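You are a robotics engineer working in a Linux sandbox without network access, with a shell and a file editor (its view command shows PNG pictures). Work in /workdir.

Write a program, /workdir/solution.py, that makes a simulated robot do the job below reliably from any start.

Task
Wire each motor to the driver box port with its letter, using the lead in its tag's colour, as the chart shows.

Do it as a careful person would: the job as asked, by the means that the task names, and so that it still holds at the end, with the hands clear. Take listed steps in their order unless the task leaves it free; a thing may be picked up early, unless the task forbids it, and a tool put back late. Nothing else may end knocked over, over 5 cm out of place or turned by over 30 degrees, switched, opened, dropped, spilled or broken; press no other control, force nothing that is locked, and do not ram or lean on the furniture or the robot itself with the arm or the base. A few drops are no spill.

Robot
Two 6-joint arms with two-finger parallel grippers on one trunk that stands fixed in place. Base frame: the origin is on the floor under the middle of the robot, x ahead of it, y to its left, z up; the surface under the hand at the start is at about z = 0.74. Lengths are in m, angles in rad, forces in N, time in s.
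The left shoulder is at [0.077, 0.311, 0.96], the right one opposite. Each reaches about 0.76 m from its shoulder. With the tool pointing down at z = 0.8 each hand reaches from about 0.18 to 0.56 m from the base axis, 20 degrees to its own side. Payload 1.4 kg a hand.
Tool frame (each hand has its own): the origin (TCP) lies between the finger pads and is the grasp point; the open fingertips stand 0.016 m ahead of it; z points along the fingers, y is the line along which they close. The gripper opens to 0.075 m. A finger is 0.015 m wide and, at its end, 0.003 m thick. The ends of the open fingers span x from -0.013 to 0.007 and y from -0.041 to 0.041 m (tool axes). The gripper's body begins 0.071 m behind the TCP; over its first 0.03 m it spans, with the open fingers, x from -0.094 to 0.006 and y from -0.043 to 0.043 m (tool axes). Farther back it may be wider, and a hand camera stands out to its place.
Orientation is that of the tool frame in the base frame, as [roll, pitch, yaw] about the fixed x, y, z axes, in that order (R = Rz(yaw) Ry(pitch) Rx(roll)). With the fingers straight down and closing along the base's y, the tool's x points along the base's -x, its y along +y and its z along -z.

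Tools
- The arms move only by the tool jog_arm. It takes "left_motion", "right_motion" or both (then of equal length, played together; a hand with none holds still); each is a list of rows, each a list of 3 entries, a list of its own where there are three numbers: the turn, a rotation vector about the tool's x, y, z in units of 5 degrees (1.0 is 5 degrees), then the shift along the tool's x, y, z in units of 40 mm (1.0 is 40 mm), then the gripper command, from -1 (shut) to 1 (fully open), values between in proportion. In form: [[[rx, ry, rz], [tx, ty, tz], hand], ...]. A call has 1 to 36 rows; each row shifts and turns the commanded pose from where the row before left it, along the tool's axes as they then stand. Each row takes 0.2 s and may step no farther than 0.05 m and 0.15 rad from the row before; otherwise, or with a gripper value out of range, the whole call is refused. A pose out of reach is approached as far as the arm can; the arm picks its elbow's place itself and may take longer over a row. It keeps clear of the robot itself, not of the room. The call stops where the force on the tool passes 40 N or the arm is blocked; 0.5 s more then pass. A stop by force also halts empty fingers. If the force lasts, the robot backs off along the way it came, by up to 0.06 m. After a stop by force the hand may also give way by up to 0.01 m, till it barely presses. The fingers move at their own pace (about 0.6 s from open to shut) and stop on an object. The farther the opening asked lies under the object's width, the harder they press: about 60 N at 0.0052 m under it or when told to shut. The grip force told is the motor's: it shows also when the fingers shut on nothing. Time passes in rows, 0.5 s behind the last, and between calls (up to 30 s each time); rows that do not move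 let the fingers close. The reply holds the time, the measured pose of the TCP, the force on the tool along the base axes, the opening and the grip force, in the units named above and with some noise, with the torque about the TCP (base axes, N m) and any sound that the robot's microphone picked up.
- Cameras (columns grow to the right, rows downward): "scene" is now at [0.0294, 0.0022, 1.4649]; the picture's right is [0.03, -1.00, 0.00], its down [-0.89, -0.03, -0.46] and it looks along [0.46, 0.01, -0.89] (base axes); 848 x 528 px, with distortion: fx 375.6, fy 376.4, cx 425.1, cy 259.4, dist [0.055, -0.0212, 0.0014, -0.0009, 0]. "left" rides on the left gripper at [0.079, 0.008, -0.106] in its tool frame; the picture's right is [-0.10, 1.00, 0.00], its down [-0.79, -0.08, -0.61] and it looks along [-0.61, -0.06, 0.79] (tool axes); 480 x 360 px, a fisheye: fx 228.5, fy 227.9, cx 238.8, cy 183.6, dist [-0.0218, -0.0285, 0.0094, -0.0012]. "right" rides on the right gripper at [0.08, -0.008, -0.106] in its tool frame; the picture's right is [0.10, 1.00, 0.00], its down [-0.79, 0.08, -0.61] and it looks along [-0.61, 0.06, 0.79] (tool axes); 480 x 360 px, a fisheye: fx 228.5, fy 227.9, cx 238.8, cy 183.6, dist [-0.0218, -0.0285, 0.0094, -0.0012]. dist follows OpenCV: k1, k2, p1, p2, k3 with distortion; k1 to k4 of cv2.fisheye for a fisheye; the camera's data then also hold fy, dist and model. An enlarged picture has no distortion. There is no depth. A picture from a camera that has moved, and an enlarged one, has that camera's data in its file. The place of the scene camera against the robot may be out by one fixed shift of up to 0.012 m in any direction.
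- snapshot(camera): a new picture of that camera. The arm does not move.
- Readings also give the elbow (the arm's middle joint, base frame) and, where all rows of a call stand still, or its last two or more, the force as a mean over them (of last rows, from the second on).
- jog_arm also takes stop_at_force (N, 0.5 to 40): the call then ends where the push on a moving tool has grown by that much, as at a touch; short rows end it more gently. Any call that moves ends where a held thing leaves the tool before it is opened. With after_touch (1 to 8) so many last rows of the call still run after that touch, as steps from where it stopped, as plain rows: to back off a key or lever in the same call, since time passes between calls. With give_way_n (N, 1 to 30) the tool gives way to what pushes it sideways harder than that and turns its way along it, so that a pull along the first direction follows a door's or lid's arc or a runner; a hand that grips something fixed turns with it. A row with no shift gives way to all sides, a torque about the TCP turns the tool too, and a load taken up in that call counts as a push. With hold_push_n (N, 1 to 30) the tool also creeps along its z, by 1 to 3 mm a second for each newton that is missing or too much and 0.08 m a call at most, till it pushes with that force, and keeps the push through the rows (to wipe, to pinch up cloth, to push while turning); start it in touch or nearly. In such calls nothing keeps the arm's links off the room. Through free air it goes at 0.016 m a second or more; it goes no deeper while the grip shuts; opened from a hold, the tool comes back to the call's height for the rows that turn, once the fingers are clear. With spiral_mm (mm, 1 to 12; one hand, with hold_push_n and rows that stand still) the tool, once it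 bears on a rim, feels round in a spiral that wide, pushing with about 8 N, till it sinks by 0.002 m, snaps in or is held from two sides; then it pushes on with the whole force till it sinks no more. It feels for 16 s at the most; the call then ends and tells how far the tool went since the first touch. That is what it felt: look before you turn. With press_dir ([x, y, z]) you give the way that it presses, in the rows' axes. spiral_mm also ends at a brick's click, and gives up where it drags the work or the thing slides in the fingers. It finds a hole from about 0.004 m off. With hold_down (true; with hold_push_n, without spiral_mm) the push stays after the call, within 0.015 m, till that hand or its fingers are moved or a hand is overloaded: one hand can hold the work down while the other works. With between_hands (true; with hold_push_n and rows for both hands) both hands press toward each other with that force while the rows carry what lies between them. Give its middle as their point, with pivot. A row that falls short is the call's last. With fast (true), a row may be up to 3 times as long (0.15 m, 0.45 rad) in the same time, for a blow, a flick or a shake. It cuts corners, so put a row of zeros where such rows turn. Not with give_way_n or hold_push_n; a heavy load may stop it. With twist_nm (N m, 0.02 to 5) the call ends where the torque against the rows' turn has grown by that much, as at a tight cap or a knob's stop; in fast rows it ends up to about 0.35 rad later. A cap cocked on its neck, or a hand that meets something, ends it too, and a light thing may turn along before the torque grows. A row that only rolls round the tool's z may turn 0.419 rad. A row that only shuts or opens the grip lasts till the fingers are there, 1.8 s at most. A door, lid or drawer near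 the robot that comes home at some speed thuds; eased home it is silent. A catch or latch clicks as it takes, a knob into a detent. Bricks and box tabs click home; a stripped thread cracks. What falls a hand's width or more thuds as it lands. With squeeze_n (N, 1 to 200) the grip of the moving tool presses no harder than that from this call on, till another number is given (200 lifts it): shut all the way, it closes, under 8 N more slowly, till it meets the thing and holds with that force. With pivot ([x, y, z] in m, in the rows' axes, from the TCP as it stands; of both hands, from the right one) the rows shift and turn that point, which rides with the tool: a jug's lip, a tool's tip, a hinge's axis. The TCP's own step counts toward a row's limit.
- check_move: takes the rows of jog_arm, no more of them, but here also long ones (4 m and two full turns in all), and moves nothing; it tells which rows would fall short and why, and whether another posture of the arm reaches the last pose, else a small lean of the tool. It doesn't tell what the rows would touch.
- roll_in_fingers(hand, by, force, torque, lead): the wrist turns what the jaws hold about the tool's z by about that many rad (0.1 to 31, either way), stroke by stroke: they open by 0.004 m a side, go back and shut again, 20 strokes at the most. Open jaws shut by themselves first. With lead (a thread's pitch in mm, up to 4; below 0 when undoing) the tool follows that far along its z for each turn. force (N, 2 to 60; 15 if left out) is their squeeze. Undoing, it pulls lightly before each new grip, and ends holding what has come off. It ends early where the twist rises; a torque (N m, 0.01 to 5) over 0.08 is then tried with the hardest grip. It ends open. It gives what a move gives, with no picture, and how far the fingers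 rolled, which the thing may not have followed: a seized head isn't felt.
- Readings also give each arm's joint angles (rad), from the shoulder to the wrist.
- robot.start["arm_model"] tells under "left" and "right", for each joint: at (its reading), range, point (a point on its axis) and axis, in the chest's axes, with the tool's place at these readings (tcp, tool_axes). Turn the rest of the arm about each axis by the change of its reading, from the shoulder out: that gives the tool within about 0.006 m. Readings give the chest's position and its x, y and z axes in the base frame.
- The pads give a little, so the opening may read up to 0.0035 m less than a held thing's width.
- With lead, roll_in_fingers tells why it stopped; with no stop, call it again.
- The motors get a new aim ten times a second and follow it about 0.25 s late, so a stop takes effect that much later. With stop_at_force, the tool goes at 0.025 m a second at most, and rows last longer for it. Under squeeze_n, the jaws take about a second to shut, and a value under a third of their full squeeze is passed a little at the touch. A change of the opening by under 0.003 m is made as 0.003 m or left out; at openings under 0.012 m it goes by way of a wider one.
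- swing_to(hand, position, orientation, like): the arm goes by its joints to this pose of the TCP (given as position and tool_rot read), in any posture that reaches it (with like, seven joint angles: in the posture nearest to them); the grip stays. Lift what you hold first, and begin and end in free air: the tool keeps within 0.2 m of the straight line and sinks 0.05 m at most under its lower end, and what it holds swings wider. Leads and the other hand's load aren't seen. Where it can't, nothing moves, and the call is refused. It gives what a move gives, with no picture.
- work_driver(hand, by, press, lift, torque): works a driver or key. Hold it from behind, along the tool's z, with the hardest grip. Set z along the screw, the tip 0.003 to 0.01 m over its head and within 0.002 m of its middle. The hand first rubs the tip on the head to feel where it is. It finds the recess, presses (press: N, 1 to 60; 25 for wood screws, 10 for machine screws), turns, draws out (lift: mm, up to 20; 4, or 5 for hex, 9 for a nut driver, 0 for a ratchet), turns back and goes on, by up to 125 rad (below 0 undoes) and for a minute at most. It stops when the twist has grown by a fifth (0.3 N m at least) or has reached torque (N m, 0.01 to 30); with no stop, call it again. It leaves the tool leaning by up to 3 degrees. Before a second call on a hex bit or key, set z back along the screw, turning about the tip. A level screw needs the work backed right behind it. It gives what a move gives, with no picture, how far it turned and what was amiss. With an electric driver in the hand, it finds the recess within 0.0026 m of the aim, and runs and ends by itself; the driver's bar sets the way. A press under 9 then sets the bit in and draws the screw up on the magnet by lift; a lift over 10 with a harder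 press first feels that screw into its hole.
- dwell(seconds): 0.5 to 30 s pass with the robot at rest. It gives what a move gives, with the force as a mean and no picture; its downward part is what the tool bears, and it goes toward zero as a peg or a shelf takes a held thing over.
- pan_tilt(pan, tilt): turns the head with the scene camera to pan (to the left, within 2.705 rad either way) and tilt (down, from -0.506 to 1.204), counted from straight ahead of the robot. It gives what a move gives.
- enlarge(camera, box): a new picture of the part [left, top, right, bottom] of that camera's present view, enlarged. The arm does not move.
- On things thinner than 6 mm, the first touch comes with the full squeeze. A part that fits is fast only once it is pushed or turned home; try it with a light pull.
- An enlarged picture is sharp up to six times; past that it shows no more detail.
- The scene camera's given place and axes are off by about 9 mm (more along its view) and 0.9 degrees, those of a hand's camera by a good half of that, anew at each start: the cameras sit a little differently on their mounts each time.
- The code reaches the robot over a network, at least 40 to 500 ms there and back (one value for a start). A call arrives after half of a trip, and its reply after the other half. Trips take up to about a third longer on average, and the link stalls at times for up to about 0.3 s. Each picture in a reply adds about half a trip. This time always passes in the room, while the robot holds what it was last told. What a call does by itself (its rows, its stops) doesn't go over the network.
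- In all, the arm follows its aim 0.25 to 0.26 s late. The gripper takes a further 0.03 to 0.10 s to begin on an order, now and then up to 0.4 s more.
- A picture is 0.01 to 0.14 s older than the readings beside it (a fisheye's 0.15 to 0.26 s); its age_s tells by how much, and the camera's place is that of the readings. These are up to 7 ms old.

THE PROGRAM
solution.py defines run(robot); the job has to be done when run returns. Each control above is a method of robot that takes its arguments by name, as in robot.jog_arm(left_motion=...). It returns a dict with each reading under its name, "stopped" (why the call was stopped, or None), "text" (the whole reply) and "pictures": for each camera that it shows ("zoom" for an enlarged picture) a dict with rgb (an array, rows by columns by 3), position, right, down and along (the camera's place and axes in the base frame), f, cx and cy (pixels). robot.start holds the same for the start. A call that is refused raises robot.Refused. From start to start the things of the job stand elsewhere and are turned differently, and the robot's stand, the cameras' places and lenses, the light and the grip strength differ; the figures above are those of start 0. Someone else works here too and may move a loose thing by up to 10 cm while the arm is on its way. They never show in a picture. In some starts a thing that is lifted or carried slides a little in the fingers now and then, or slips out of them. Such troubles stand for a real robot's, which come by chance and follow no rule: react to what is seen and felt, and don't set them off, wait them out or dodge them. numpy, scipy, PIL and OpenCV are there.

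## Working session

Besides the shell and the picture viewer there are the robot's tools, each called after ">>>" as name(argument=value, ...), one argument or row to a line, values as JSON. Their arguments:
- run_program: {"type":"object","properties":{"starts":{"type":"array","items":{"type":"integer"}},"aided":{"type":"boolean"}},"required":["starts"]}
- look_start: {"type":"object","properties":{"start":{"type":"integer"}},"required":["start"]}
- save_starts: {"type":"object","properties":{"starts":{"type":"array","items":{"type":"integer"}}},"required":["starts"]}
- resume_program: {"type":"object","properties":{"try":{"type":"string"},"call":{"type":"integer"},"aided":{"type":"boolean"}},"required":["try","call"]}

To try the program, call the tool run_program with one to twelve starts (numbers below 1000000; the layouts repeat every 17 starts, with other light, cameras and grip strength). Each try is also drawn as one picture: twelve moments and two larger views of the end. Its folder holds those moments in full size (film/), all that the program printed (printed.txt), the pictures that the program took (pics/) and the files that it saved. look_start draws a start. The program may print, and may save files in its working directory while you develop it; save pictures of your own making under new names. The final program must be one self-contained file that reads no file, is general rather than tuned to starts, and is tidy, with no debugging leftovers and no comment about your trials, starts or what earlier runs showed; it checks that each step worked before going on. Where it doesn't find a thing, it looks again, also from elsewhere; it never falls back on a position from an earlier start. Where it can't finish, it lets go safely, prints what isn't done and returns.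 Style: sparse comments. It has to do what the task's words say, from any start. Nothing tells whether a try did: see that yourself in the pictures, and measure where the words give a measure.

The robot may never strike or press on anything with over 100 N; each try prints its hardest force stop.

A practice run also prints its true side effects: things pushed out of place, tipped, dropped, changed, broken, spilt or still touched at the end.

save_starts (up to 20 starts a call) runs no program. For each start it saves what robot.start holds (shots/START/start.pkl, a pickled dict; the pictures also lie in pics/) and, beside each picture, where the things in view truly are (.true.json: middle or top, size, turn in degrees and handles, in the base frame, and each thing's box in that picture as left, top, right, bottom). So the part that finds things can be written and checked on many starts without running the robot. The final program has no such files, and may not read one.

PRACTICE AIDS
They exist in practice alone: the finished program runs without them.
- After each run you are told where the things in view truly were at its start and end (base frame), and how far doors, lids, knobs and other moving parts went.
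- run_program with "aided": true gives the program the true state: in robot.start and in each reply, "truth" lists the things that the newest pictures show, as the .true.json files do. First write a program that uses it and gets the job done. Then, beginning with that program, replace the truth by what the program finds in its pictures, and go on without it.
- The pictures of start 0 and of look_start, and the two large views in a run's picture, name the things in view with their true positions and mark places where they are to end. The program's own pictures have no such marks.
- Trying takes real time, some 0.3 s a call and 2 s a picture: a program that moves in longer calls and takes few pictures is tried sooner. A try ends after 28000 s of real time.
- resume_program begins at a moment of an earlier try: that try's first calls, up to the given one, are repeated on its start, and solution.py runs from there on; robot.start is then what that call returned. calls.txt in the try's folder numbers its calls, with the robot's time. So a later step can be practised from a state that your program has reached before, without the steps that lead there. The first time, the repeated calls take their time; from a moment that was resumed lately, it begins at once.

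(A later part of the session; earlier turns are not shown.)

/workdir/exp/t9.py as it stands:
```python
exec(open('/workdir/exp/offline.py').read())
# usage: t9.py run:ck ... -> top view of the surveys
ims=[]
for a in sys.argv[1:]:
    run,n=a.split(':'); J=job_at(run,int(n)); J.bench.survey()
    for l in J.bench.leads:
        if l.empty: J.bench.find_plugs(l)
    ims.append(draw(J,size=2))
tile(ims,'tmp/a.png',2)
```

>>> run_program(
  starts=[1,2,6,8,10,11,12,13,14,15,16,0],
  aided=true,
)

```text
start 1: the program ran to its end; ended at 452 s after 368 calls; force stops 0; side effects: none; picture: runs/027_start1/film.png
truly, at the start (base frame, m): red lead middle [0.463, -0.404, 0.743]; red plug middle [0.54, -0.335, 0.746], turned -65.0 degrees; red plug middle [0.565, -0.389, 0.746], turned -65.0 degrees; yellow lead middle [0.264, 0.36, 0.742]; yellow plug middle [0.356, 0.408, 0.746], turned -79.0 degrees; yellow plug middle [0.367, 0.349, 0.746], turned -79.0 degrees; green lead middle [0.306, -0.51, 0.743]; green plug middle [0.409, -0.5, 0.746], turned -68.0 degrees; green plug middle [0.386, -0.444, 0.747], turned -68.0 degrees; blue lead middle [0.46, 0.27, 0.743]; blue plug middle [0.564, 0.264, 0.746], turned -76.0 degrees; blue plug middle [0.55, 0.322, 0.746], turned -76.0 degrees
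truly, at the end (base frame, m): red lead middle [0.361, 0.07, 0.76]; red plug middle [0.447, 0.17, 0.776], turned -89.0 degrees; red plug middle [0.446, -0.03, 0.777], turned -92.0 degrees; yellow lead middle [0.35, 0.048, 0.76]; yellow plug middle [0.447, 0.092, 0.776], turned -90.0 degrees; yellow plug middle [0.447, 0.006, 0.776], turned -89.0 degrees; green lead middle [0.35, -0.15, 0.759]; green plug middle [0.447, -0.192, 0.776], turned -90.0 degrees; green plug middle [0.446, -0.107, 0.776], turned -90.0 degrees; blue lead middle [0.361, -0.171, 0.76]; blue plug middle [0.447, -0.27, 0.776], turned -91.0 degrees; blue plug middle [0.447, -0.07, 0.777], turned -88.0 degrees

start 2: the program ran to its end; ended at 475 s after 404 calls; force stops 0; side effects: none; picture: runs/027_start2/film.png
truly, at the start (base frame, m): red lead middle [0.566, -0.311, 0.743]; red plug middle [0.632, -0.335, 0.746], turned -127.0 degrees; yellow lead middle [0.421, 0.391, 0.743]; yellow plug middle [0.522, 0.414, 0.746], turned -94.0 degrees; yellow plug middle [0.518, 0.354, 0.746], turned -94.0 degrees; green lead middle [0.365, -0.513, 0.743]; green plug middle [0.463, -0.478, 0.746], turned -53.0 degrees; green plug middle [0.427, -0.43, 0.746], turned -53.0 degrees; blue lead middle [0.398, 0.274, 0.743]; blue plug middle [0.497, 0.245, 0.746], turned -89.0 degrees; blue plug middle [0.497, 0.305, 0.746], turned -89.0 degrees
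truly, at the end (base frame, m): red lead middle [0.367, 0.056, 0.76]; red plug middle [0.447, 0.17, 0.776], turned -89.0 degrees; red plug middle [0.447, -0.03, 0.777], turned -93.0 degrees; yellow lead middle [0.35, 0.05, 0.76]; yellow plug middle [0.447, 0.092, 0.776], turned -90.0 degrees; yellow plug middle [0.447, 0.007, 0.776], turned -90.0 degrees; green lead middle [0.35, -0.149, 0.76]; green plug middle [0.447, -0.192, 0.776], turned -90.0 degrees; green plug middle [0.447, -0.107, 0.776], turned -90.0 degrees; blue lead middle [0.361, -0.171, 0.759]; blue plug middle [0.447, -0.27, 0.776], turned -91.0 degrees; blue plug middle [0.447, -0.07, 0.776], turned -87.0 degrees

start 6: the program ran to its end; ended at 778 s after 705 calls; force stops 1, the hardest at 40 N; side effects: none; picture: runs/027_start6/film.png
truly, at the start (base frame, m): red lead middle [0.512, -0.297, 0.744]; red plug middle [0.609, -0.266, 0.746], turned -89.0 degrees; red plug middle [0.613, -0.318, 0.746], turned -85.0 degrees; yellow lead middle [0.446, 0.399, 0.743]; yellow plug middle [0.526, 0.465, 0.746], turned -68.0 degrees; yellow plug middle [0.549, 0.409, 0.746], turned -68.0 degrees; green lead middle [0.484, -0.358, 0.744]; green plug middle [0.556, -0.432, 0.746], turned -119.0 degrees; green plug middle [0.586, -0.379, 0.747], turned -118.0 degrees; blue lead middle [0.558, 0.284, 0.743]; blue plug middle [0.664, 0.265, 0.746], turned -75.0 degrees; blue plug middle [0.649, 0.322, 0.746], turned -75.0 degrees
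truly, at the end (base frame, m): red lead middle [0.414, 0.11, 0.759]; red plug middle [0.497, 0.22, 0.776], turned -90.0 degrees; red plug middle [0.496, 0.018, 0.775], turned -88.0 degrees; yellow lead middle [0.4, 0.102, 0.759]; yellow plug middle [0.497, 0.142, 0.776], turned -90.0 degrees; yellow plug middle [0.497, 0.057, 0.776], turned -91.0 degrees; green lead middle [0.361, -0.021, 0.746]; green plug middle [0.448, -0.104, 0.746], turned -108.0 degrees; green plug middle [0.449, 0.002, 0.772], turned -132.0 degrees; blue lead middle [0.416, -0.136, 0.763]; blue plug middle [0.497, -0.221, 0.776], turned -88.0 degrees; blue plug middle [0.495, -0.025, 0.776], turned -69.0 degrees
Trying again: the green plug is not in the fingers as it should be
Trying again: the green plug is no longer between the fingers
Trying again: the fingers do not get around the green plug
Not done: motor Z is not wired to port Z with the green lead.

start 8: the program ran to its end; ended at 411 s after 374 calls; force stops 1, the hardest at 40 N; side effects: none; picture: runs/027_start8/film.png
truly, at the start (base frame, m): red lead middle [0.395, -0.217, 0.743]; red plug middle [0.493, -0.183, 0.746], turned -87.0 degrees; red plug middle [0.496, -0.243, 0.746], turned -87.0 degrees; yellow lead middle [0.443, 0.468, 0.743]; yellow plug middle [0.512, 0.545, 0.746], turned -59.0 degrees; yellow plug middle [0.544, 0.494, 0.746], turned -59.0 degrees; green lead middle [0.357, -0.35, 0.743]; green plug middle [0.452, -0.389, 0.746], turned -95.0 degrees; green plug middle [0.458, -0.329, 0.746], turned -95.0 degrees; blue lead middle [0.583, 0.383, 0.743]; blue plug middle [0.689, 0.382, 0.746], turned -69.0 degrees; blue plug middle [0.667, 0.438, 0.746], turned -69.0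 degrees
truly, at the end (base frame, m): red lead middle [0.362, 0.219, 0.76]; red plug middle [0.447, 0.32, 0.776], turned -89.0 degrees; red plug middle [0.447, 0.119, 0.776], turned -92.0 degrees; yellow lead middle [0.35, 0.201, 0.76]; yellow plug middle [0.447, 0.242, 0.776], turned -89.0 degrees; yellow plug middle [0.447, 0.157, 0.776], turned -90.0 degrees; green lead middle [0.35, 0.001, 0.759]; green plug middle [0.447, -0.042, 0.776], turned -90.0 degrees; green plug middle [0.447, 0.043, 0.776], turned -91.0 degrees; blue lead middle [0.362, -0.017, 0.759]; blue plug middle [0.447, -0.12, 0.776], turned -92.0 degrees; blue plug middle [0.447, 0.081, 0.776], turned -90.0 degrees

start 10: the program ran to its end; ended at 575 s after 517 calls; force stops 0; side effects: none; picture: runs/027_start10/film.png
truly, at the start (base frame, m): red lead middle [0.567, -0.348, 0.743]; red plug middle [0.663, -0.306, 0.746], turned -119.0 degrees; red plug middle [0.633, -0.358, 0.746], turned -119.0 degrees; yellow lead middle [0.41, 0.277, 0.743]; yellow plug middle [0.493, 0.341, 0.746], turned -70.0 degrees; yellow plug middle [0.514, 0.284, 0.746], turned -70.0 degrees; green lead middle [0.464, -0.456, 0.743]; green plug middle [0.522, -0.541, 0.746], turned -129.0 degrees; green plug middle [0.56, -0.494, 0.746], turned -129.0 degrees; blue lead middle [0.511, 0.161, 0.744]; blue plug middle [0.563, 0.072, 0.746], turned -88.0 degrees; blue plug middle [0.561, 0.132, 0.746], turned -88.0 degrees
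truly, at the end (base frame, m): red lead middle [0.367, 0.005, 0.759]; red plug middle [0.447, 0.119, 0.776], turned -89.0 degrees; red plug middle [0.446, -0.08, 0.775], turned -92.0 degrees; yellow lead middle [0.35, 0.002, 0.76]; yellow plug middle [0.447, 0.042, 0.776], turned -90.0 degrees; yellow plug middle [0.447, -0.043, 0.776], turned -90.0 degrees; green lead middle [0.35, -0.198, 0.759]; green plug middle [0.447, -0.242, 0.776], turned -91.0 degrees; green plug middle [0.447, -0.157, 0.776], turned -92.0 degrees; blue lead middle [0.377, -0.199, 0.76]; blue plug middle [0.447, -0.32, 0.776], turned -90.0 degrees; blue plug middle [0.447, -0.119, 0.777], turned -89.0 degrees

start 11: the program ran to its end; ended at 660 s after 543 calls; force stops 1, the hardest at 40 N; side effects: none; picture: runs/027_start11/film.png
truly, at the start (base frame, m): red lead middle [0.496, -0.357, 0.743]; red plug middle [0.578, -0.304, 0.746], turned -64.0 degrees; red plug middle [0.604, -0.358, 0.746], turned -64.0 degrees; yellow lead middle [0.351, 0.483, 0.743]; yellow plug middle [0.455, 0.479, 0.746], turned -109.0 degrees; yellow plug middle [0.436, 0.423, 0.746], turned -109.0 degrees; green lead middle [0.349, -0.415, 0.743]; green plug middle [0.444, -0.456, 0.746], turned -96.0 degrees; green plug middle [0.45, -0.396, 0.746], turned -96.0 degrees; blue lead middle [0.421, 0.322, 0.743]; blue plug middle [0.525, 0.316, 0.746], turned -76.0 degrees; blue plug middle [0.511, 0.375, 0.746], turned -76.0 degrees
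truly, at the end (base frame, m): red lead middle [0.363, 0.125, 0.76]; red plug middle [0.447, 0.22, 0.776], turned -90.0 degrees; red plug middle [0.447, 0.02, 0.776], turned -92.0 degrees; yellow lead middle [0.35, 0.099, 0.759]; yellow plug middle [0.447, 0.142, 0.776], turned -91.0 degrees; yellow plug middle [0.447, 0.057, 0.776], turned -90.0 degrees; green lead middle [0.35, -0.1, 0.76]; green plug middle [0.447, -0.142, 0.776], turned -90.0 degrees; green plug middle [0.447, -0.057, 0.776], turned -90.0 degrees; blue lead middle [0.362, -0.12, 0.759]; blue plug middle [0.447, -0.22, 0.776], turned -90.0 degrees; blue plug middle [0.447, -0.019, 0.777], turned -89.0 degrees
Trying again: the blue plug is held badly
Trying again: the yellow plug is not in the fingers as it should be
Trying again: the yellow plug is not in the fingers as it should be
Trying again: the yellow plug is not in the fingers as it should be

start 12: the program ran to its end; ended at 402 s after 387 calls; force stops 0; side effects: none; picture: runs/027_start12/film.png
truly, at the start (base frame, m): red lead middle [0.491, -0.299, 0.743]; red plug middle [0.596, -0.307, 0.746], turned -116.0 degrees; red plug middle [0.57, -0.361, 0.746], turned -116.0 degrees; yellow lead middle [0.277, 0.458, 0.743]; yellow plug middle [0.38, 0.455, 0.746], turned -109.0 degrees; yellow plug middle [0.361, 0.398, 0.746], turned -109.0 degrees; green lead middle [0.32, -0.417, 0.743]; green plug middle [0.399, -0.483, 0.746], turned -113.0 degrees; green plug middle [0.422, -0.428, 0.746], turned -113.0 degrees; blue lead middle [0.581, 0.28, 0.743]; blue plug middle [0.675, 0.236, 0.746], turned -98.0 degrees; wiring chart middle [0.725, -0.048, 0.873], turned -99.0 degrees
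truly, at the end (base frame, m): red lead middle [0.362, 0.117, 0.759]; red plug middle [0.447, 0.22, 0.776], turned -89.0 degrees; red plug middle [0.447, 0.019, 0.776], turned -91.0 degrees; yellow lead middle [0.35, 0.099, 0.76]; yellow plug middle [0.447, 0.142, 0.776], turned -90.0 degrees; yellow plug middle [0.447, 0.056, 0.776], turned -89.0 degrees; green lead middle [0.35, -0.099, 0.76]; green plug middle [0.447, -0.142, 0.776], turned -91.0 degrees; green plug middle [0.447, -0.057, 0.776], turned -90.0 degrees; blue lead middle [0.362, -0.121, 0.76]; blue plug middle [0.447, -0.22, 0.776], turned -90.0 degrees; blue plug middle [0.447, -0.02, 0.776], turned -88.0 degrees

start 13: the program ran to its end; ended at 422 s after 386 calls; force stops 0; side effects: none; picture: runs/027_start13/film.png
truly, at the start (base frame, m): red lead middle [0.447, -0.259, 0.744]; red plug middle [0.523, -0.321, 0.746], turned -120.0 degrees; yellow lead middle [0.373, 0.372, 0.743]; yellow plug middle [0.476, 0.377, 0.746], turned -104.0 degrees; yellow plug middle [0.461, 0.319, 0.746], turned -104.0 degrees; green lead middle [0.425, -0.487, 0.743]; green plug middle [0.526, -0.465, 0.746], turned -61.0 degrees; green plug middle [0.497, -0.413, 0.746], turned -61.0 degrees; blue lead middle [0.591, 0.332, 0.743]
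truly, at the end (base frame, m): red lead middle [0.361, 0.116, 0.763]; red plug middle [0.447, 0.22, 0.776], turned -90.0 degrees; red plug middle [0.446, 0.02, 0.776], turned -94.0 degrees; yellow lead middle [0.35, 0.096, 0.759]; yellow plug middle [0.447, 0.142, 0.776], turned -89.0 degrees; yellow plug middle [0.447, 0.056, 0.776], turned -89.0 degrees; green lead middle [0.35, -0.1, 0.759]; green plug middle [0.447, -0.142, 0.776], turned -90.0 degrees; green plug middle [0.447, -0.057, 0.776], turned -90.0 degrees; blue lead middle [0.362, -0.118, 0.759]; blue plug middle [0.447, -0.22, 0.776], turned -90.0 degrees; blue plug middle [0.447, -0.02, 0.776], turned -89.0 degrees

start 14: the program ran to its end; ended at 445 s after 452 calls; force stops 0; side effects: none; picture: runs/027_start14/film.png
truly, at the start (base frame, m): red lead middle [0.467, -0.358, 0.743]; red plug middle [0.544, -0.335, 0.746], turned -62.0 degrees; red plug middle [0.572, -0.388, 0.746], turned -62.0 degrees; yellow lead middle [0.449, 0.45, 0.743]; yellow plug middle [0.552, 0.44, 0.746], turned -113.0 degrees; yellow plug middle [0.529, 0.384, 0.746], turned -113.0 degrees; green lead middle [0.318, -0.424, 0.743]; green plug middle [0.421, -0.431, 0.746], turned -77.0 degrees; green plug middle [0.407, -0.372, 0.747], turned -77.0 degrees; blue lead middle [0.585, 0.286, 0.743]; blue plug middle [0.687, 0.269, 0.746], turned -83.0 degrees; blue plug middle [0.679, 0.329, 0.746], turned -83.0 degrees
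truly, at the end (base frame, m): red lead middle [0.365, 0.131, 0.759]; red plug middle [0.447, 0.219, 0.776], turned -87.0 degrees; red plug middle [0.446, 0.02, 0.776], turned -93.0 degrees; yellow lead middle [0.35, 0.101, 0.759]; yellow plug middle [0.447, 0.142, 0.776], turned -91.0 degrees; yellow plug middle [0.447, 0.057, 0.776], turned -90.0 degrees; green lead middle [0.35, -0.099, 0.759]; green plug middle [0.447, -0.142, 0.776], turned -90.0 degrees; green plug middle [0.447, -0.057, 0.776], turned -90.0 degrees; blue lead middle [0.361, -0.121, 0.759]; blue plug middle [0.447, -0.22, 0.776], turned -90.0 degrees; blue plug middle [0.446, -0.02, 0.776], turned -88.0 degrees

start 15: the program ran to its end; ended at 695 s after 510 calls; force stops 0; side effects: none; picture: runs/027_start15/film.png
truly, at the start (base frame, m): red lead middle [0.537, -0.317, 0.744]; red plug middle [0.613, -0.248, 0.746], turned -64.0 degrees; red plug middle [0.639, -0.302, 0.746], turned -64.0 degrees; yellow lead middle [0.436, 0.363, 0.743]; yellow plug middle [0.54, 0.366, 0.746], turned -105.0 degrees; yellow plug middle [0.524, 0.308, 0.746], turned -105.0 degrees; green lead middle [0.485, -0.355, 0.743]; green plug middle [0.586, -0.373, 0.746], turned -83.0 degrees; green plug middle [0.579, -0.313, 0.746], turned -83.0 degrees; blue lead middle [0.566, 0.351, 0.745]; blue plug middle [0.667, 0.321, 0.746], turned -84.0 degrees; blue plug middle [0.66, 0.381, 0.746], turned -84.0 degrees
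truly, at the end (base frame, m): red lead middle [0.412, 0.119, 0.759]; red plug middle [0.497, 0.22, 0.776], turned -89.0 degrees; red plug middle [0.497, 0.019, 0.776], turned -92.0 degrees; yellow lead middle [0.4, 0.095, 0.76]; yellow plug middle [0.497, 0.142, 0.776], turned -89.0 degrees; yellow plug middle [0.497, 0.057, 0.776], turned -90.0 degrees; green lead middle [0.4, -0.099, 0.759]; green plug middle [0.497, -0.142, 0.776], turned -90.0 degrees; green plug middle [0.497, -0.057, 0.776], turned -90.0 degrees; blue lead middle [0.427, -0.108, 0.768]; blue plug middle [0.497, -0.22, 0.776], turned -91.0 degrees; blue plug middle [0.497, -0.02, 0.776], turned -88.0 degrees
Trying again: the yellow plug is not where it was seen
Trying again: the yellow plug is not where it was seen
Trying again: the green plug is not in the fingers as it should be

start 16: the program ran to its end; ended at 404 s after 395 calls; force stops 0; side effects: none; picture: runs/027_start16/film.png
truly, at the start (base frame, m): red lead middle [0.499, -0.329, 0.744]; red plug middle [0.607, -0.307, 0.746], turned -116.0 degrees; red plug middle [0.58, -0.361, 0.746], turned -116.0 degrees; yellow lead middle [0.362, 0.322, 0.744]; yellow plug middle [0.464, 0.32, 0.746], turned -108.0 degrees; yellow plug middle [0.448, 0.263, 0.747], turned -110.0 degrees; green lead middle [0.485, -0.4, 0.743]; green plug middle [0.559, -0.472, 0.746], turned -118.0 degrees; green plug middle [0.586, -0.419, 0.746], turned -118.0 degrees; blue lead middle [0.431, 0.287, 0.743]; blue plug middle [0.516, 0.229, 0.746], turned -107.0 degrees; blue plug middle [0.535, 0.286, 0.746], turned -108.0 degrees
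truly, at the end (base frame, m): red lead middle [0.366, 0.058, 0.76]; red plug middle [0.447, 0.17, 0.776], turned -90.0 degrees; red plug middle [0.447, -0.031, 0.776], turned -91.0 degrees; yellow lead middle [0.35, 0.048, 0.76]; yellow plug middle [0.447, 0.092, 0.776], turned -91.0 degrees; yellow plug middle [0.447, 0.007, 0.776], turned -90.0 degrees; green lead middle [0.35, -0.147, 0.759]; green plug middle [0.447, -0.192, 0.776], turned -90.0 degrees; green plug middle [0.447, -0.107, 0.776], turned -91.0 degrees; blue lead middle [0.362, -0.17, 0.759]; blue plug middle [0.447, -0.27, 0.776], turned -91.0 degrees; blue plug middle [0.447, -0.069, 0.777], turned -89.0 degrees

start 0: the program ran to its end; ended at 366 s after 373 calls; force stops 0; side effects: none; picture: runs/027_start0/film.png
truly, at the start (base frame, m): red lead middle [0.499, -0.289, 0.743]; red plug middle [0.603, -0.268, 0.746], turned -101.0 degrees; red plug middle [0.591, -0.327, 0.746], turned -101.0 degrees; yellow lead middle [0.294, 0.44, 0.743]; yellow plug middle [0.398, 0.441, 0.746], turned -106.0 degrees; yellow plug middle [0.381, 0.383, 0.746], turned -106.0 degrees; green lead middle [0.346, -0.424, 0.743]; green plug middle [0.449, -0.434, 0.746], turned -79.0 degrees; green plug middle [0.437, -0.376, 0.746], turned -79.0 degrees; blue lead middle [0.473, 0.343, 0.743]; blue plug middle [0.549, 0.272, 0.746], turned -116.0 degrees; blue plug middle [0.576, 0.326, 0.746], turned -116.0 degrees
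truly, at the end (base frame, m): red lead middle [0.362, 0.117, 0.76]; red plug middle [0.447, 0.22, 0.776], turned -90.0 degrees; red plug middle [0.447, 0.02, 0.776], turned -92.0 degrees; yellow lead middle [0.35, 0.099, 0.759]; yellow plug middle [0.446, 0.142, 0.776], turned -91.0 degrees; yellow plug middle [0.447, 0.057, 0.776], turned -89.0 degrees; green lead middle [0.35, -0.099, 0.759]; green plug middle [0.447, -0.142, 0.776], turned -90.0 degrees; green plug middle [0.447, -0.057, 0.776], turned -90.0 degrees; blue lead middle [0.362, -0.12, 0.76]; blue plug middle [0.447, -0.22, 0.776], turned -90.0 degrees; blue plug middle [0.447, -0.02, 0.777], turned -89.0 degrees
```

```bash
cd /workdir; cp -r src tmp/src_027; for s in 6 8 11 15; do N=30 python3 exp/brief.py 027_start$s; done
```

```text
027_start6 
#17 18s TOW green r  (-87,-334,-112°)>(-157,-392,-88°)
#29 35s TOW yellow l  (-104,353,175°)>(-143,385,159°)
#42 52s TOW yellow l  (-148,372,154°)>(-157,420,136°) [48:stopped in row 5 (left hand): the force on the tool passed its limit at 40 N (the readings]
#57 72s TOW green r  (-144,-408,149°)>(-182,-500,172°)
#70 87s CARRY red r None (-21,-313,19°)>(-80,79,45°)
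#86 106s CARRY red r 0.019 (-16,-211,-52°)>(-58,19,0°) t(-1,0) 11N:2S/0
#122 141s TOW blue l  (-18,273,128°)>(-178,331,112°)
#134 158s CARRY blue l None (-25,265,3°)>(-80,-59,-45°)
#150 178s CARRY blue l -0.019 (-48,154,37°)>(-58,-19,0°) t(0,1) 11N:-3S/-5
#190 214s CARRY red l 0.22 (-62,96,27°)>(-58,220,0°) t(0,0) 11N:-6/-7 15N:-6/-6 19N:-4/-5 23N:0S/-1
#232 264s CARRY blue r -0.22 (-59,-62,-46°)>(-58,-220,0°) t(-1,0) 11N:-2S/-3
#275 302s CARRY yellow l 0.057 (-16,368,-9°)>(-58,57,0°) t(1,0) 11N:-2S/-3
#307 334s CARRY yellow l 0.1420 (-122,265,70°)>(-58,142,0°) t(0,0) 11N:0S/-1
#338 367s CARRY green r None (-127,-79,-68°)>(-80,-117,-25°)
#372 399s TOW green l  (-173,46,-116°)>(-198,89,-119°)
#384 417s CARRY green r None (-108,-58,-53°)>(-80,-117,0°) [413:heard: pop]
#418 450s TOW blue r  (-59,-80,-139°)>(-84,-36,172°)
#430 469s CARRY blue r -0.019 (-45,-21,30°)>(-58,-19,0°) t(0,-1) 11N:-5S/-6
#483 514s TOW green l  (-186,13,131°)>(-201,-75,170°)
#495 533s CARRY green r None (-85,-75,-33°)>(-80,-117,0°) !!523 the green plug is not in the fingers as it should be
#530 564s CARRY green r None (-83,-73,-34°)>(-80,-117,0°) !!540 the green plug is no longer between the fingers short blue -0.019 [-1.8 -2.2 -0. ]
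#543 578s TOW green l  (-200,56,-127°)>(-174,99,-144°) short blue -0.019 [-1.8 -2.2 -0. ]
#555 595s CARRY green r None (-95,-51,-46°)>(-80,-117,0°)
#574 617s TOW green l  (-186,-12,135°)>(-195,-60,157°)
#588 636s TOW green l  (-197,48,-126°)>(-171,91,-143°)
#600 653s CARRY green r None (-100,-66,-50°)>(-80,-117,25°)
#630 683s TOW green l  (-188,-12,126°)>(-203,-99,162°)
#642 702s TOW green l  (-190,46,-144°)>(-164,88,-162°)
#654 719s CARRY green r None (-91,-66,-34°)>(-80,-137,0°) !!673 the fingers do not get around the green plug ...(3 more)
027_start8 
#17 21s CARRY red r None (32,-283,2°)>(-80,79,45°)
#33 43s CARRY red l 0.019 (-60,-167,-40°)>(-58,19,0°) t(-1,1) 11N:-4S/-5
#73 82s TOW yellow l  (-54,316,170°)>(-140,466,122°) [79:stopped in row 4 (left hand): the force on the tool passed its limit at 40 N (the readings]
#88 105s TOW blue l  (56,288,-122°)>(-141,359,-141°)
#100 122s CARRY blue l None (25,295,0°)>(-80,-79,-45°)
#116 143s CARRY blue l -0.019 (-71,191,56°)>(-58,-19,0°) t(-1,0) 11N:0S/-1
#156 182s CARRY red l 0.22 (-58,94,24°)>(-58,220,0°) t(-1,0) 11N:-2S/-3
#189 215s CARRY blue r -0.22 (-56,-92,-16°)>(-58,-220,0°) t(0,0) 11N:2S/0
#228 255s CARRY yellow l 0.057 (-4,400,-21°)>(-58,57,0°) t(0,0) 11N:-2S/-3
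#262 291s CARRY yellow l 0.1420 (-120,261,68°)>(-58,142,0°) t(1,1) 11N:-1S/-2
#294 324s CARRY green r -0.057 (-2,-429,-6°)>(-58,-57,0°) t(1,1) 11N:-2S/-4
#336 366s CARRY green r -0.142 (-116,-259,-69°)>(-58,-142,0°) t(-1,0) 11N:-3/-6 15N:1S/-1
#374 410s 
027_start11 
#17 24s CARRY red r None (117,-304,25°)>(-80,79,45°)
#34 49s CARRY red r 0.019 (-74,-183,-42°)>(-58,19,0°) t(0,0) 11N:-4S/-6
#74 97s CARRY blue l None (64,316,15°)>(-80,-79,-45°)
#90 123s CARRY blue l -0.019 (-80,187,51°)>(-58,-19,0°) !!105 the blue plug is held badly
#112 152s CARRY blue r -0.019 (-69,-17,-9°)>(-58,-19,0°) t(0,-8) 11N:-14/-15 t(-1,-3) 11N:-14/-15 t(0,0) 11N:-6S/-7
#200 247s CARRY red l 0.22 (-50,80,10°)>(-58,220,0°) t(0,0) 11N:-1S/-2
#232 287s CARRY blue r -0.22 (-48,-101,-17°)>(-58,-220,0°) t(0,0) 11N:-1S/-2
#264 327s CARRY yellow l 0.057 (-25,423,-19°)>(-58,57,0°) !!292 the yellow plug is not in the fingers as it should be
#299 366s CARRY yellow l 0.057 (-19,432,-15°)>(-58,57,0°) !!321 the yellow plug is not in the fingers as it should be
#328 398s TOW yellow l  (-160,521,-152°)>(-135,564,-169°) [333:stopped in row 5 (left hand): the force on the tool passed its limit at 40 N (the readings]
#342 418s CARRY yellow l 0.057 (-19,448,-39°)>(-58,57,0°) !!370 the yellow plug is not in the fingers as it should be
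#377 456s CARRY yellow l 0.057 (-25,445,-36°)>(-58,57,0°) t(-1,0) 11N:-3S/-4
#434 521s CARRY yellow l 0.1420 (-118,250,66°)>(-58,142,0°) t(1,0) 11N:-4/-5 15N:0S/-1
#466 567s CARRY green r -0.057 (-19,-416,-6°)>(-58,-57,0°) t(0,1) 11N:-3S/-4
#507 614s CARRY green r -0.142 (-118,-248,-66°)>(-58,-142,0°) t(-1,1) 11N:-2S/-3
#543 659s 
027_start15 
#17 22s TOW green r  (-72,-331,-155°)>(-202,-107,161°)
#30 45s TOW green l  (-210,-104,180°)>(-195,-16,159°)
#42 68s TOW red r  (-76,-195,-172°)>(-51,-152,172°)
#53 86s TOW red r  (-66,-180,-175°)>(-167,-322,-125°)
#65 106s CARRY red r None (-14,-268,18°)>(-80,79,45°)
#81 130s CARRY red r 0.019 (-70,-202,-45°)>(-58,19,0°) t(0,1) 11N:-4S/-5
#121 179s TOW yellow l  (-122,401,-163°)>(-145,528,168°)
#133 197s TOW yellow l  (-151,521,-174°)>(-198,564,-169°)
#145 215s CARRY blue l None (60,370,-24°)>(-80,-79,-45°)
#161 240s CARRY blue l -0.019 (-49,156,37°)>(-58,-19,0°) t(-1,0) 11N:-4S/-5
#193 281s CARRY red l 0.22 (-45,95,29°)>(-58,220,0°) t(1,0) 11N:-2S/-2
#225 321s CARRY blue r -0.22 (-72,-78,-20°)>(-58,-220,0°) t(0,1) 11N:-3S/-4
#265 368s CARRY yellow l 0.057 (-124,389,-45°)>(-58,57,0°) !!268 the yellow plug is not where it was seen
#271 377s CARRY yellow l 0.057 (-124,389,-45°)>(-58,57,0°) !!274 the yellow plug is not where it was seen
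#277 386s TOW yellow l  (-170,527,-178°)>(-124,544,164°)
#289 403s CARRY yellow l 0.057 (-132,381,-73°)>(-58,57,0°) t(-1,0) 11N:-1S/-2
#329 452s CARRY yellow l 0.1420 (-91,273,62°)>(-58,142,0°) t(0,0) 11N:-1S/-3
#361 494s CARRY green r -0.057 (-100,-120,-48°)>(-58,-57,0°) t(-1,1) 11N:-2S/-4
#403 544s CARRY green r -0.142 (-104,-163,-49°)>(-58,-142,0°) !!414 the green plug is not in the fingers as it should be
#421 567s CARRY green r -0.142 (-111,-170,-52°)>(-58,-142,0°) t(-2,-3) 11N:-8/-18 t(0,0) 11N:-7/-10 15N:-7/-11 19N:-7/-8 23N:-3/-4/-4/-6 short green -0.14200000000000002 [
#492 667s CARRY green r -0.142 (-17,-142,0°)>(-17,-142,0°) t(2,0) 11N:1S/-1
#510 694s 
```

```bash
cd /workdir && for s in 0 1 2 10 12 13 14 16; do N=30 python3 exp/brief.py 027_start$s | cut -c1-150; done; python3 exp/t9.py 027_start6:70 027_start6:122 027_start6:190 027_start6:275 027_start6:338 027_start6:384 027_start6:418 027_start6:483
```

```text
027_start0 
#17 20s TOW red r  (-23,-268,-132°)>(-184,-326,-114°)
#29 37s CARRY red r None (-24,-280,4°)>(-80,79,45°)
#45 56s CARRY red r 0.019 (-54,-147,-39°)>(-58,19,0°) t(0,1) 11N:-5S/-6
#85 93s CARRY blue l None (89,272,-26°)>(-80,-79,-45°)
#101 114s CARRY blue l -0.019 (-32,146,23°)>(-58,-19,0°) t(0,1) 11N:-2S/-5
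#141 149s CARRY red l 0.22 (-56,89,22°)>(-58,220,0°) t(1,0) 11N:-2/-3 15N:1S/0
#182 189s CARRY blue r -0.22 (-64,-90,-5°)>(-58,-220,0°) t(-1,0) 11N:-1S/-2
#218 221s CARRY yellow l 0.057 (-154,246,-68°)>(-58,57,0°) t(1,0) 11N:-2S/-4
#254 257s CARRY yellow l 0.1420 (-130,244,70°)>(-58,142,0°) t(0,0) 11N:-1S/-2
#293 293s CARRY green r -0.057 (-23,-376,11°)>(-58,-57,0°) t(1,1) 11N:-4S/-5
#333 329s CARRY green r -0.142 (-108,-245,-62°)>(-58,-142,0°) t(-1,0) 11N:0S/-2
#373 365s 
027_start1 
#17 25s CARRY red r None (80,-284,24°)>(-80,79,45°)
#34 50s CARRY red r 0.019 (-45,-150,-34°)>(-58,19,0°) t(1,0) 11N:-5S/-6
#74 95s CARRY blue l None (103,314,14°)>(-80,-79,-45°)
#90 121s CARRY blue r -0.019 (-71,183,50°)>(-58,-19,0°) t(1,0) 11N:-5S/-7
#130 169s CARRY red l 0.22 (-54,92,18°)>(-58,220,0°) t(0,1) 11N:-3S/-4
#168 212s CARRY blue r -0.22 (-55,-94,-17°)>(-58,-220,0°) t(1,0) 11N:-5/-6 15N:-1S/-2
#208 261s CARRY yellow l 0.057 (-93,400,10°)>(-58,57,0°) t(0,1) 11N:-5S/-6
#246 305s CARRY yellow l 0.1420 (-134,247,71°)>(-58,142,0°) t(1,-4) 11N:-8/-21 t(-1,1) 11N:-1S/-3
#300 368s CARRY green r -0.057 (-73,-421,5°)>(-58,-57,0°) t(0,0) 11N:-4S/-6
#336 410s CARRY green r -0.142 (-121,-253,-68°)>(-58,-142,0°) t(0,-1) 11N:-1S/-2
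#368 451s 
027_start2 
#17 24s TOW red r  (57,-308,166°)>(-102,-367,167°)
#29 42s TOW red r  (-115,-309,-132°)>(-205,-309,-131°)
#45 59s CARRY red r None (-71,-250,-31°)>(-80,79,45°)
#61 82s TOW red l  (-140,-53,-121°)>(-164,-11,-145°)
#73 102s CARRY red r 0.019 (-64,-108,-70°)>(-58,19,0°) t(-1,0) 11N:-5S/-6
#117 149s CARRY blue l None (36,295,2°)>(-80,-139,-45°)
#133 174s CARRY blue r -0.019 (-65,149,55°)>(-58,-19,0°) t(-1,0) 11N:-2S/-4
#177 220s CARRY red l 0.22 (-59,76,6°)>(-58,220,0°) t(1,0) 11N:0S/-1
#215 261s CARRY blue r -0.22 (-78,-128,-37°)>(-58,-220,0°) t(-1,0) 11N:-1S/-2
#255 303s CARRY yellow l 0.057 (58,404,-4°)>(-58,57,0°) t(0,0) 11N:-3S/-5
#295 348s CARRY yellow l 0.1420 (-113,259,67°)>(-58,142,0°) t(-1,0) 11N:-4/-5 15N:0S/-2
#331 393s CARRY green r -0.057 (-34,-379,38°)>(-58,-57,0°) t(0,0) 11N:-2S/-3
#372 437s CARRY green r -0.142 (-108,-232,-59°)>(-58,-142,0°) t(0,-1) 11N:-1S/-2
#404 475s 
027_start10 
#17 20s TOW green r  (-26,-304,-171°)>(-157,-472,-112°)
#30 40s TOW red r  (69,-305,173°)>(-128,-377,165°)
#42 56s TOW green r  (-138,-518,148°)>(-207,-576,150°)
#54 70s CARRY red r None (29,-297,-34°)>(-80,79,45°)
#70 91s TOW red r  (-134,-54,-117°)>(-158,-12,-143°)
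#82 109s CARRY red r 0.019 (-57,-103,-68°)>(-58,19,0°) t(0,0) 11N:-3S/-4
#122 148s TOW yellow l  (-90,332,178°)>(-196,572,110°)
#135 168s TOW blue l  (35,330,-180°)>(-135,391,-145°)
#147 186s CARRY blue l None (1,296,39°)>(-105,-119,-45°)
#163 210s TOW blue r  (-127,66,-111°)>(-165,98,-113°)
#175 229s TOW blue l  (-158,71,108°)>(-184,114,97°)
#187 248s CARRY blue r None (-150,-41,-34°)>(-80,-119,0°)
#205 268s CARRY blue r None (-82,145,108°)>(-80,-19,-45°)
#222 292s CARRY blue r -0.019 (-74,-19,-26°)>(-58,-19,0°) t(1,1) 11N:-5S/-6
#270 335s CARRY red l 0.22 (-69,98,23°)>(-58,220,0°) t(0,0) 11N:-2/-5 15N:1S/0
#310 377s CARRY blue r -0.22 (-96,-90,-26°)>(-58,-220,0°) t(0,-1) 11N:-3S/-4
#348 412s CARRY yellow l 0.057 (-108,432,-47°)>(-58,57,0°) t(-1,0) 11N:-4S/-6
#405 464s CARRY yellow r 0.1420 (-129,267,71°)>(-58,142,0°) t(0,1) 11N:-2S/-4
#445 504s CARRY green r -0.057 (-93,-435,37°)>(-58,-57,0°) t(0,0) 11N:-3S/-4
#485 541s CARRY green r -0.142 (-126,-263,-72°)>(-58,-142,0°) t(1,1) 11N:-3S/-4
#517 575s 
027_start12 
#17 22s TOW red r  (-25,-265,-142°)>(-148,-309,-120°)
#29 39s CARRY red r None (16,-292,-7°)>(-80,79,45°)
#45 60s CARRY red r 0.019 (-50,-153,-42°)>(-58,19,0°) t(0,1) 11N:-2S/-5
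#85 97s TOW blue l  (60,306,-141°)>(-138,378,-146°)
#101 114s CARRY blue l None (-4,268,-14°)>(-80,-79,-45°)
#117 135s CARRY blue l -0.019 (-62,187,44°)>(-58,-19,0°) t(0,1) 11N:-2S/-5
#149 169s CARRY red l 0.22 (-53,84,18°)>(-58,220,0°) t(0,0) 11N:0S/-1
#191 206s CARRY blue r -0.22 (-57,-88,-14°)>(-58,-220,0°) t(0,0) 11N:-4/-5 15N:0S/-1
#227 244s CARRY yellow l 0.057 (-99,398,-20°)>(-58,57,0°) t(0,-3) 11N:-8/-17 t(1,0) 11N:-3S/-4
#283 296s CARRY yellow l 0.1420 (-135,241,70°)>(-58,142,0°) t(0,0) 11N:0S/-2
#315 330s CARRY green r -0.057 (-38,-428,-24°)>(-58,-57,0°) t(1,1) 11N:-2S/-3
#351 365s CARRY green r -0.142 (-134,-259,-74°)>(-58,-142,0°) t(0,0) 11N:0S/-2
#387 402s 
027_start13 
#17 23s TOW red r  (-61,-218,-163°)>(-147,-364,-113°)
#29 40s CARRY red r None (-13,-267,14°)>(-80,79,45°)
#45 61s CARRY red r 0.019 (-38,-157,-39°)>(-58,19,0°) t(0,-3) 11N:-12/-15 t(-1,0) 11N:-1S/-3
#109 120s CARRY blue l None (222,283,-11°)>(-80,-79,-45°)
#127 144s TOW blue r  (-146,94,-103°)>(-194,77,-93°)
#139 165s CARRY blue l -0.019 (-63,186,33°)>(-58,-19,0°) t(-1,0) 11N:-3S/-5
#174 202s CARRY red l 0.22 (-48,95,17°)>(-58,220,0°) t(0,0) 11N:-2S/-3
#206 235s CARRY blue r -0.22 (-74,-76,21°)>(-58,-220,0°) t(-1,0) 11N:-1S/-2
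#246 273s CARRY yellow l 0.057 (-83,130,-65°)>(-58,57,0°) t(0,0) 11N:-2S/-4
#286 314s CARRY yellow l 0.1420 (-76,261,57°)>(-58,142,0°) t(0,0) 11N:-1S/-2
#320 350s CARRY green r -0.057 (36,-413,29°)>(-58,-57,0°) t(-1,0) 11N:-2S/-3
#352 385s CARRY green r -0.142 (-101,-258,-63°)>(-58,-142,0°) t(-2,0) 11N:-1S/-2
#386 422s 
027_start14 
#17 20s CARRY red r None (84,-335,27°)>(-80,79,45°)
#33 41s CARRY red r 0.019 (-126,-138,-33°)>(-58,19,0°) t(0,0) 11N:-4S/-5
#73 78s TOW blue l  (60,298,-132°)>(-136,369,-146°)
#85 94s CARRY blue l None (2,273,-9°)>(-80,-79,-45°)
#101 115s CARRY blue l -0.019 (-51,176,38°)>(-58,-19,0°) t(0,-1) 11N:-6/-7 15N:-3S/-5
#144 158s CARRY red l 0.22 (-49,81,28°)>(-58,220,0°) t(0,-1) 11N:-1S/-3
#179 192s CARRY blue r -0.22 (-54,-85,-14°)>(-58,-220,0°) t(-1,1) 11N:-1S/-2
#219 228s CARRY yellow l 0.057 (68,384,-22°)>(-58,57,0°) t(1,-2) 11N:-10/-18 t(0,-1) 11N:-10/-19 t(0,-2) 11N:-8/-17 t(0,0) 11N:-11/-17 t(-1,0) 11N:-7/
#346 341s CARRY yellow l 0.1420 (-91,245,52°)>(-58,142,0°) t(0,0) 11N:-2S/-4
#380 375s CARRY green r -0.057 (-53,-372,13°)>(-58,-57,0°) t(1,1) 11N:-3S/-4
#420 412s CARRY green r -0.142 (-118,-216,-60°)>(-58,-142,0°) t(-1,0) 11N:0S/-1
#452 445s 
027_start16 
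#17 17s TOW green r  (-37,-345,109°)>(-121,-551,165°)
#30 36s TOW red r  (-23,-268,-137°)>(-154,-377,-109°)
#42 52s CARRY red r None (-11,-284,-3°)>(-80,79,45°)
#58 71s CARRY red r 0.019 (-30,-168,-55°)>(-58,19,0°) t(0,1) 11N:-3S/-4
#98 107s TOW yellow l  (-143,411,-173°)>(-168,573,156°)
#110 122s CARRY blue l None (56,279,-17°)>(-80,-99,-45°)
#126 142s CARRY blue r -0.019 (-55,186,53°)>(-58,-19,0°) t(0,1) 11N:-6S/-7
#166 179s CARRY red l 0.22 (-52,92,13°)>(-58,220,0°) t(0,0) 11N:-3/-4 15N:-1S/-2
#205 217s CARRY blue r -0.22 (-65,-102,-23°)>(-58,-220,0°) t(0,-1) 11N:-2S/-3
#237 247s CARRY yellow l 0.057 (-124,378,-61°)>(-58,57,0°) t(0,0) 11N:-4S/-5
#271 280s CARRY yellow l 0.1420 (-124,251,67°)>(-58,142,0°) t(0,0) 11N:-5/-7 15N:-4/-6 19N:-2/-3 23N:0S/-2
#315 332s CARRY green r -0.057 (-19,-412,36°)>(-58,-57,0°) t(0,0) 11N:-3S/-4
#355 369s CARRY green r -0.142 (-110,-264,-67°)>(-58,-142,0°) t(0,0) 11N:-3S/-3
#395 404s 
plug red [  -8. -348.    6.] [ 0. -0. 29.] 0.76 0.96
plug red [ -21. -313.    6.] [-0.  1. 19.] 0.84 0.97
plug yellow [-16. 368.   6.] [ 0.  1. -9.] 0.85 0.97
plug yellow [  6. 458.   6.] [0. 1. 1.] 0.90 0.96
plug green [ -31. -427.    6.] [-0. -1. 24.] 0.73 0.86
plug green [ -62. -398.    6.] [0. 1. 8.] 0.61 0.86
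plug blue [138. 323.   6.] [ 2.  0. 15.] 0.76 0.93
plug blue [153. 264.   6.] [ 2. -1. 16.] 0.76 0.93
plug red [-64.  94.   6.] [-2. -0. 23.] 0.76 0.95
plug yellow [-16. 368.   6.] [ 1.  0. -9.] 0.88 0.97
plug yellow [  6. 458.   6.] [0. 1. 1.] 0.92 0.97
plug green [ -75. -136.    6.] [  0.   0. -67.] 0.60 0.87
plug green [-136. -200.    6.] [  1.   0. -69.] 0.52 0.82
plug blue [137. 323.   6.] [ 3. -0. 16.] 0.73 0.93
plug blue [153. 264.   6.] [ 2. -1. 16.] 0.77 0.93
plug red [-62.  96.   6.] [-2.  1. 27.] 0.72 0.96
plug yellow [-16. 368.   6.] [ 1. -0. -9.] 0.90 0.97
plug yellow [  6. 458.   6.] [1. 1. 1.] 0.90 0.96
plug green [ -71. -140.    6.] [  1.  -0. -62.] 0.64 0.87
plug green [-137. -199.    6.] [ -0.   0. -68.] 0.57 0.87
plug blue [-54. -73.   7.] [ -1.  -2. -12.] 0.85 0.93
plug yellow [-16. 368.   6.] [ 0.  0. -9.] 0.86 0.97
plug yellow [  6. 458.   6.] [0. 1. 1.] 0.89 0.96
plug green [-130.  -78.    7.] [ -0.  -1. -66.] 0.67 0.91
plug green [-110.  -47.    6.] [ 89.  -5. -86.] 0.74 0.90
plug green [-127.  -79.    6.] [  0.   0. -67.] 0.65 0.91
plug green [-111.  -47.    8.] [ 89.  -2. -87.] 0.85 0.91
plug green [-58.   9.   6.] [  0.   6. -45.] 0.69 0.87
plug green [-107.  -58.    6.] [ -0.   0. -58.] 0.68 0.77
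plug green [-55.   8.   6.] [ 89.  20. -40.] 0.54 0.91
plug green [ -84. -104.   10.] [ 90. -21. -50.] 0.69 0.89
plug blue [-19. -43.   6.] [-0.  1. 33.] 0.74 0.94
plug green [-87. -91.   6.] [  2.  -1. -49.] 0.58 0.88
plug green [-56.   9.  10.] [ 88.   3. -51.] 0.54 0.84
```

View /workdir/tmp/a.png

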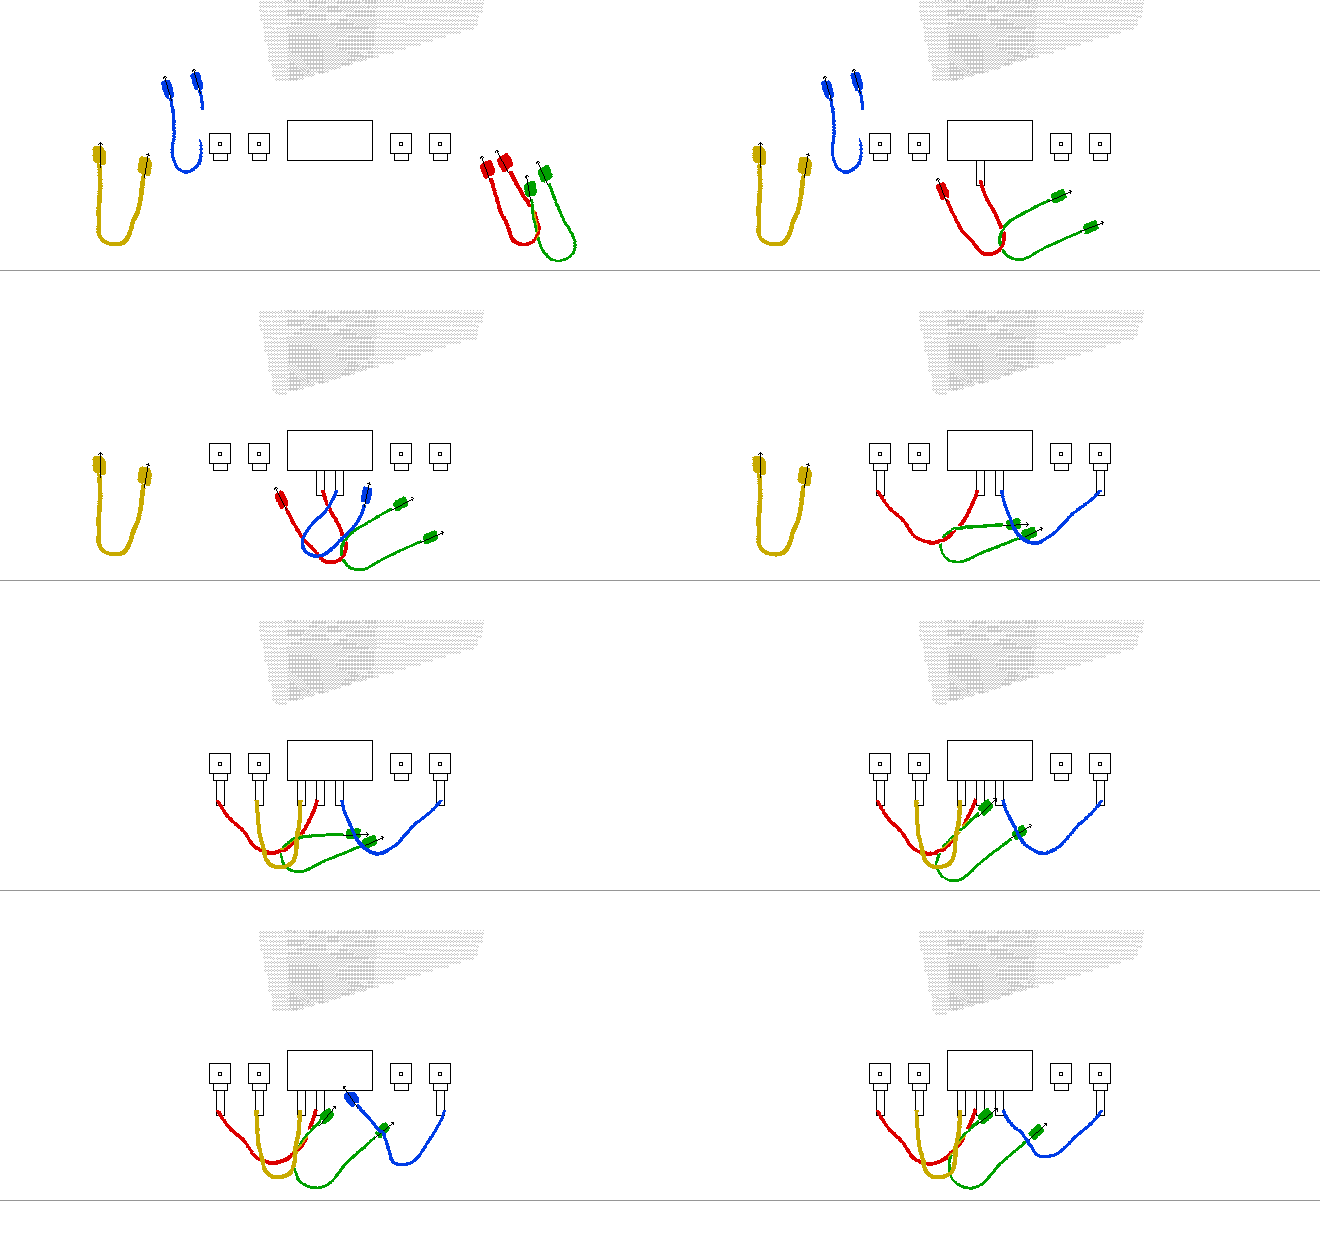

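```bash
cd /workdir && cat exp/t14.py | head -20; python3 exp/t14.py 027_start6:17 027_start6:57 027_start6:70 027_start15:17 027_start15:30 027_start15:42 >/dev/null; ls runs/027_start6/p | head -30 | tr '\n' ' '
```

```text
exec(open('/workdir/exp/offline.py').read())
import re
note=lambda *a:None
# t14.py run:ck ... : state before (pale) and after (strong) the step at that checkpoint, with the logged way
ims=[]
for a in sys.argv[1:]:
    run,n=a.split(':'); n=int(n); cks=sorted(int(f.split('/')[-1][:-4]) for f in glob.glob(f'/workdir/runs/{run}/ck/*.pkl')); m=cks[cks.index(n)+1]
    A,B=job_at(run,n),job_at(run,m)
    line=[l for l in open(f'/workdir/runs/{run}/log.txt') if re.match(r'\[(\d+) \S+ (TOW|CARRY)',l) and n<=int(l[1:].split()[0])<m]
    way=[]
    if line:
        v=np.array([[float(x) for x in g.split()] for g in re.findall(r'\[([-\d\. ]+)\]',line[0])]); way=[A.bench.rig@flat(*v[i]/1000,np.radians(v[i+1][2]+(180 if 'TOW' in line[0] else 0))) for i in range(0,len(v),2)]
    for J in (A,B):
        for l in J.bench.leads: l.plugs=[]
    a_,b_=draw(A,size=2),draw(B,[way] if way else [],size=2)
    im=np.where((b_<250).any(2,keepdims=True),b_,(255-(255-a_.astype(int))*0.3)).astype('u1')
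    y=A.bench.local(way[0][:3,3])[1] if way else 0
    im=np.ascontiguousarray(im[20:290,:330] if y>0.2 else im[20:290,330:] if y<-0.2 else im[20:290,165:495]); cv2.putText(im,a[4:],(3,12),0,0.45,(0,0,0)); ims.append(im)
tile(ims,'tmp/a.png',4)
0004_scene.jpg 0005_scene.jpg 0007_left.jpg 0008_left.jpg 0009_left.jpg 0012_right.jpg 0013_right.jpg 0014_right.jpg 0016_scene.jpg 0017_scene.jpg 0021_right.jpg 0028_scene.jpg 0029_scene.jpg 0034_left.jpg 0041_scene.jpg 0042_scene.jpg 0047_left.jpg 0056_scene.jpg 0057_scene.jpg 0062_right.jpg 0069_scene.jpg 0070_scene.jpg 0073_right.jpg 0075_right.jpg 0077_right.jpg 0080_right.jpg 0085_scene.jpg 0086_scene.jpg 0089_right.jpg 0091_right.jpg 
```

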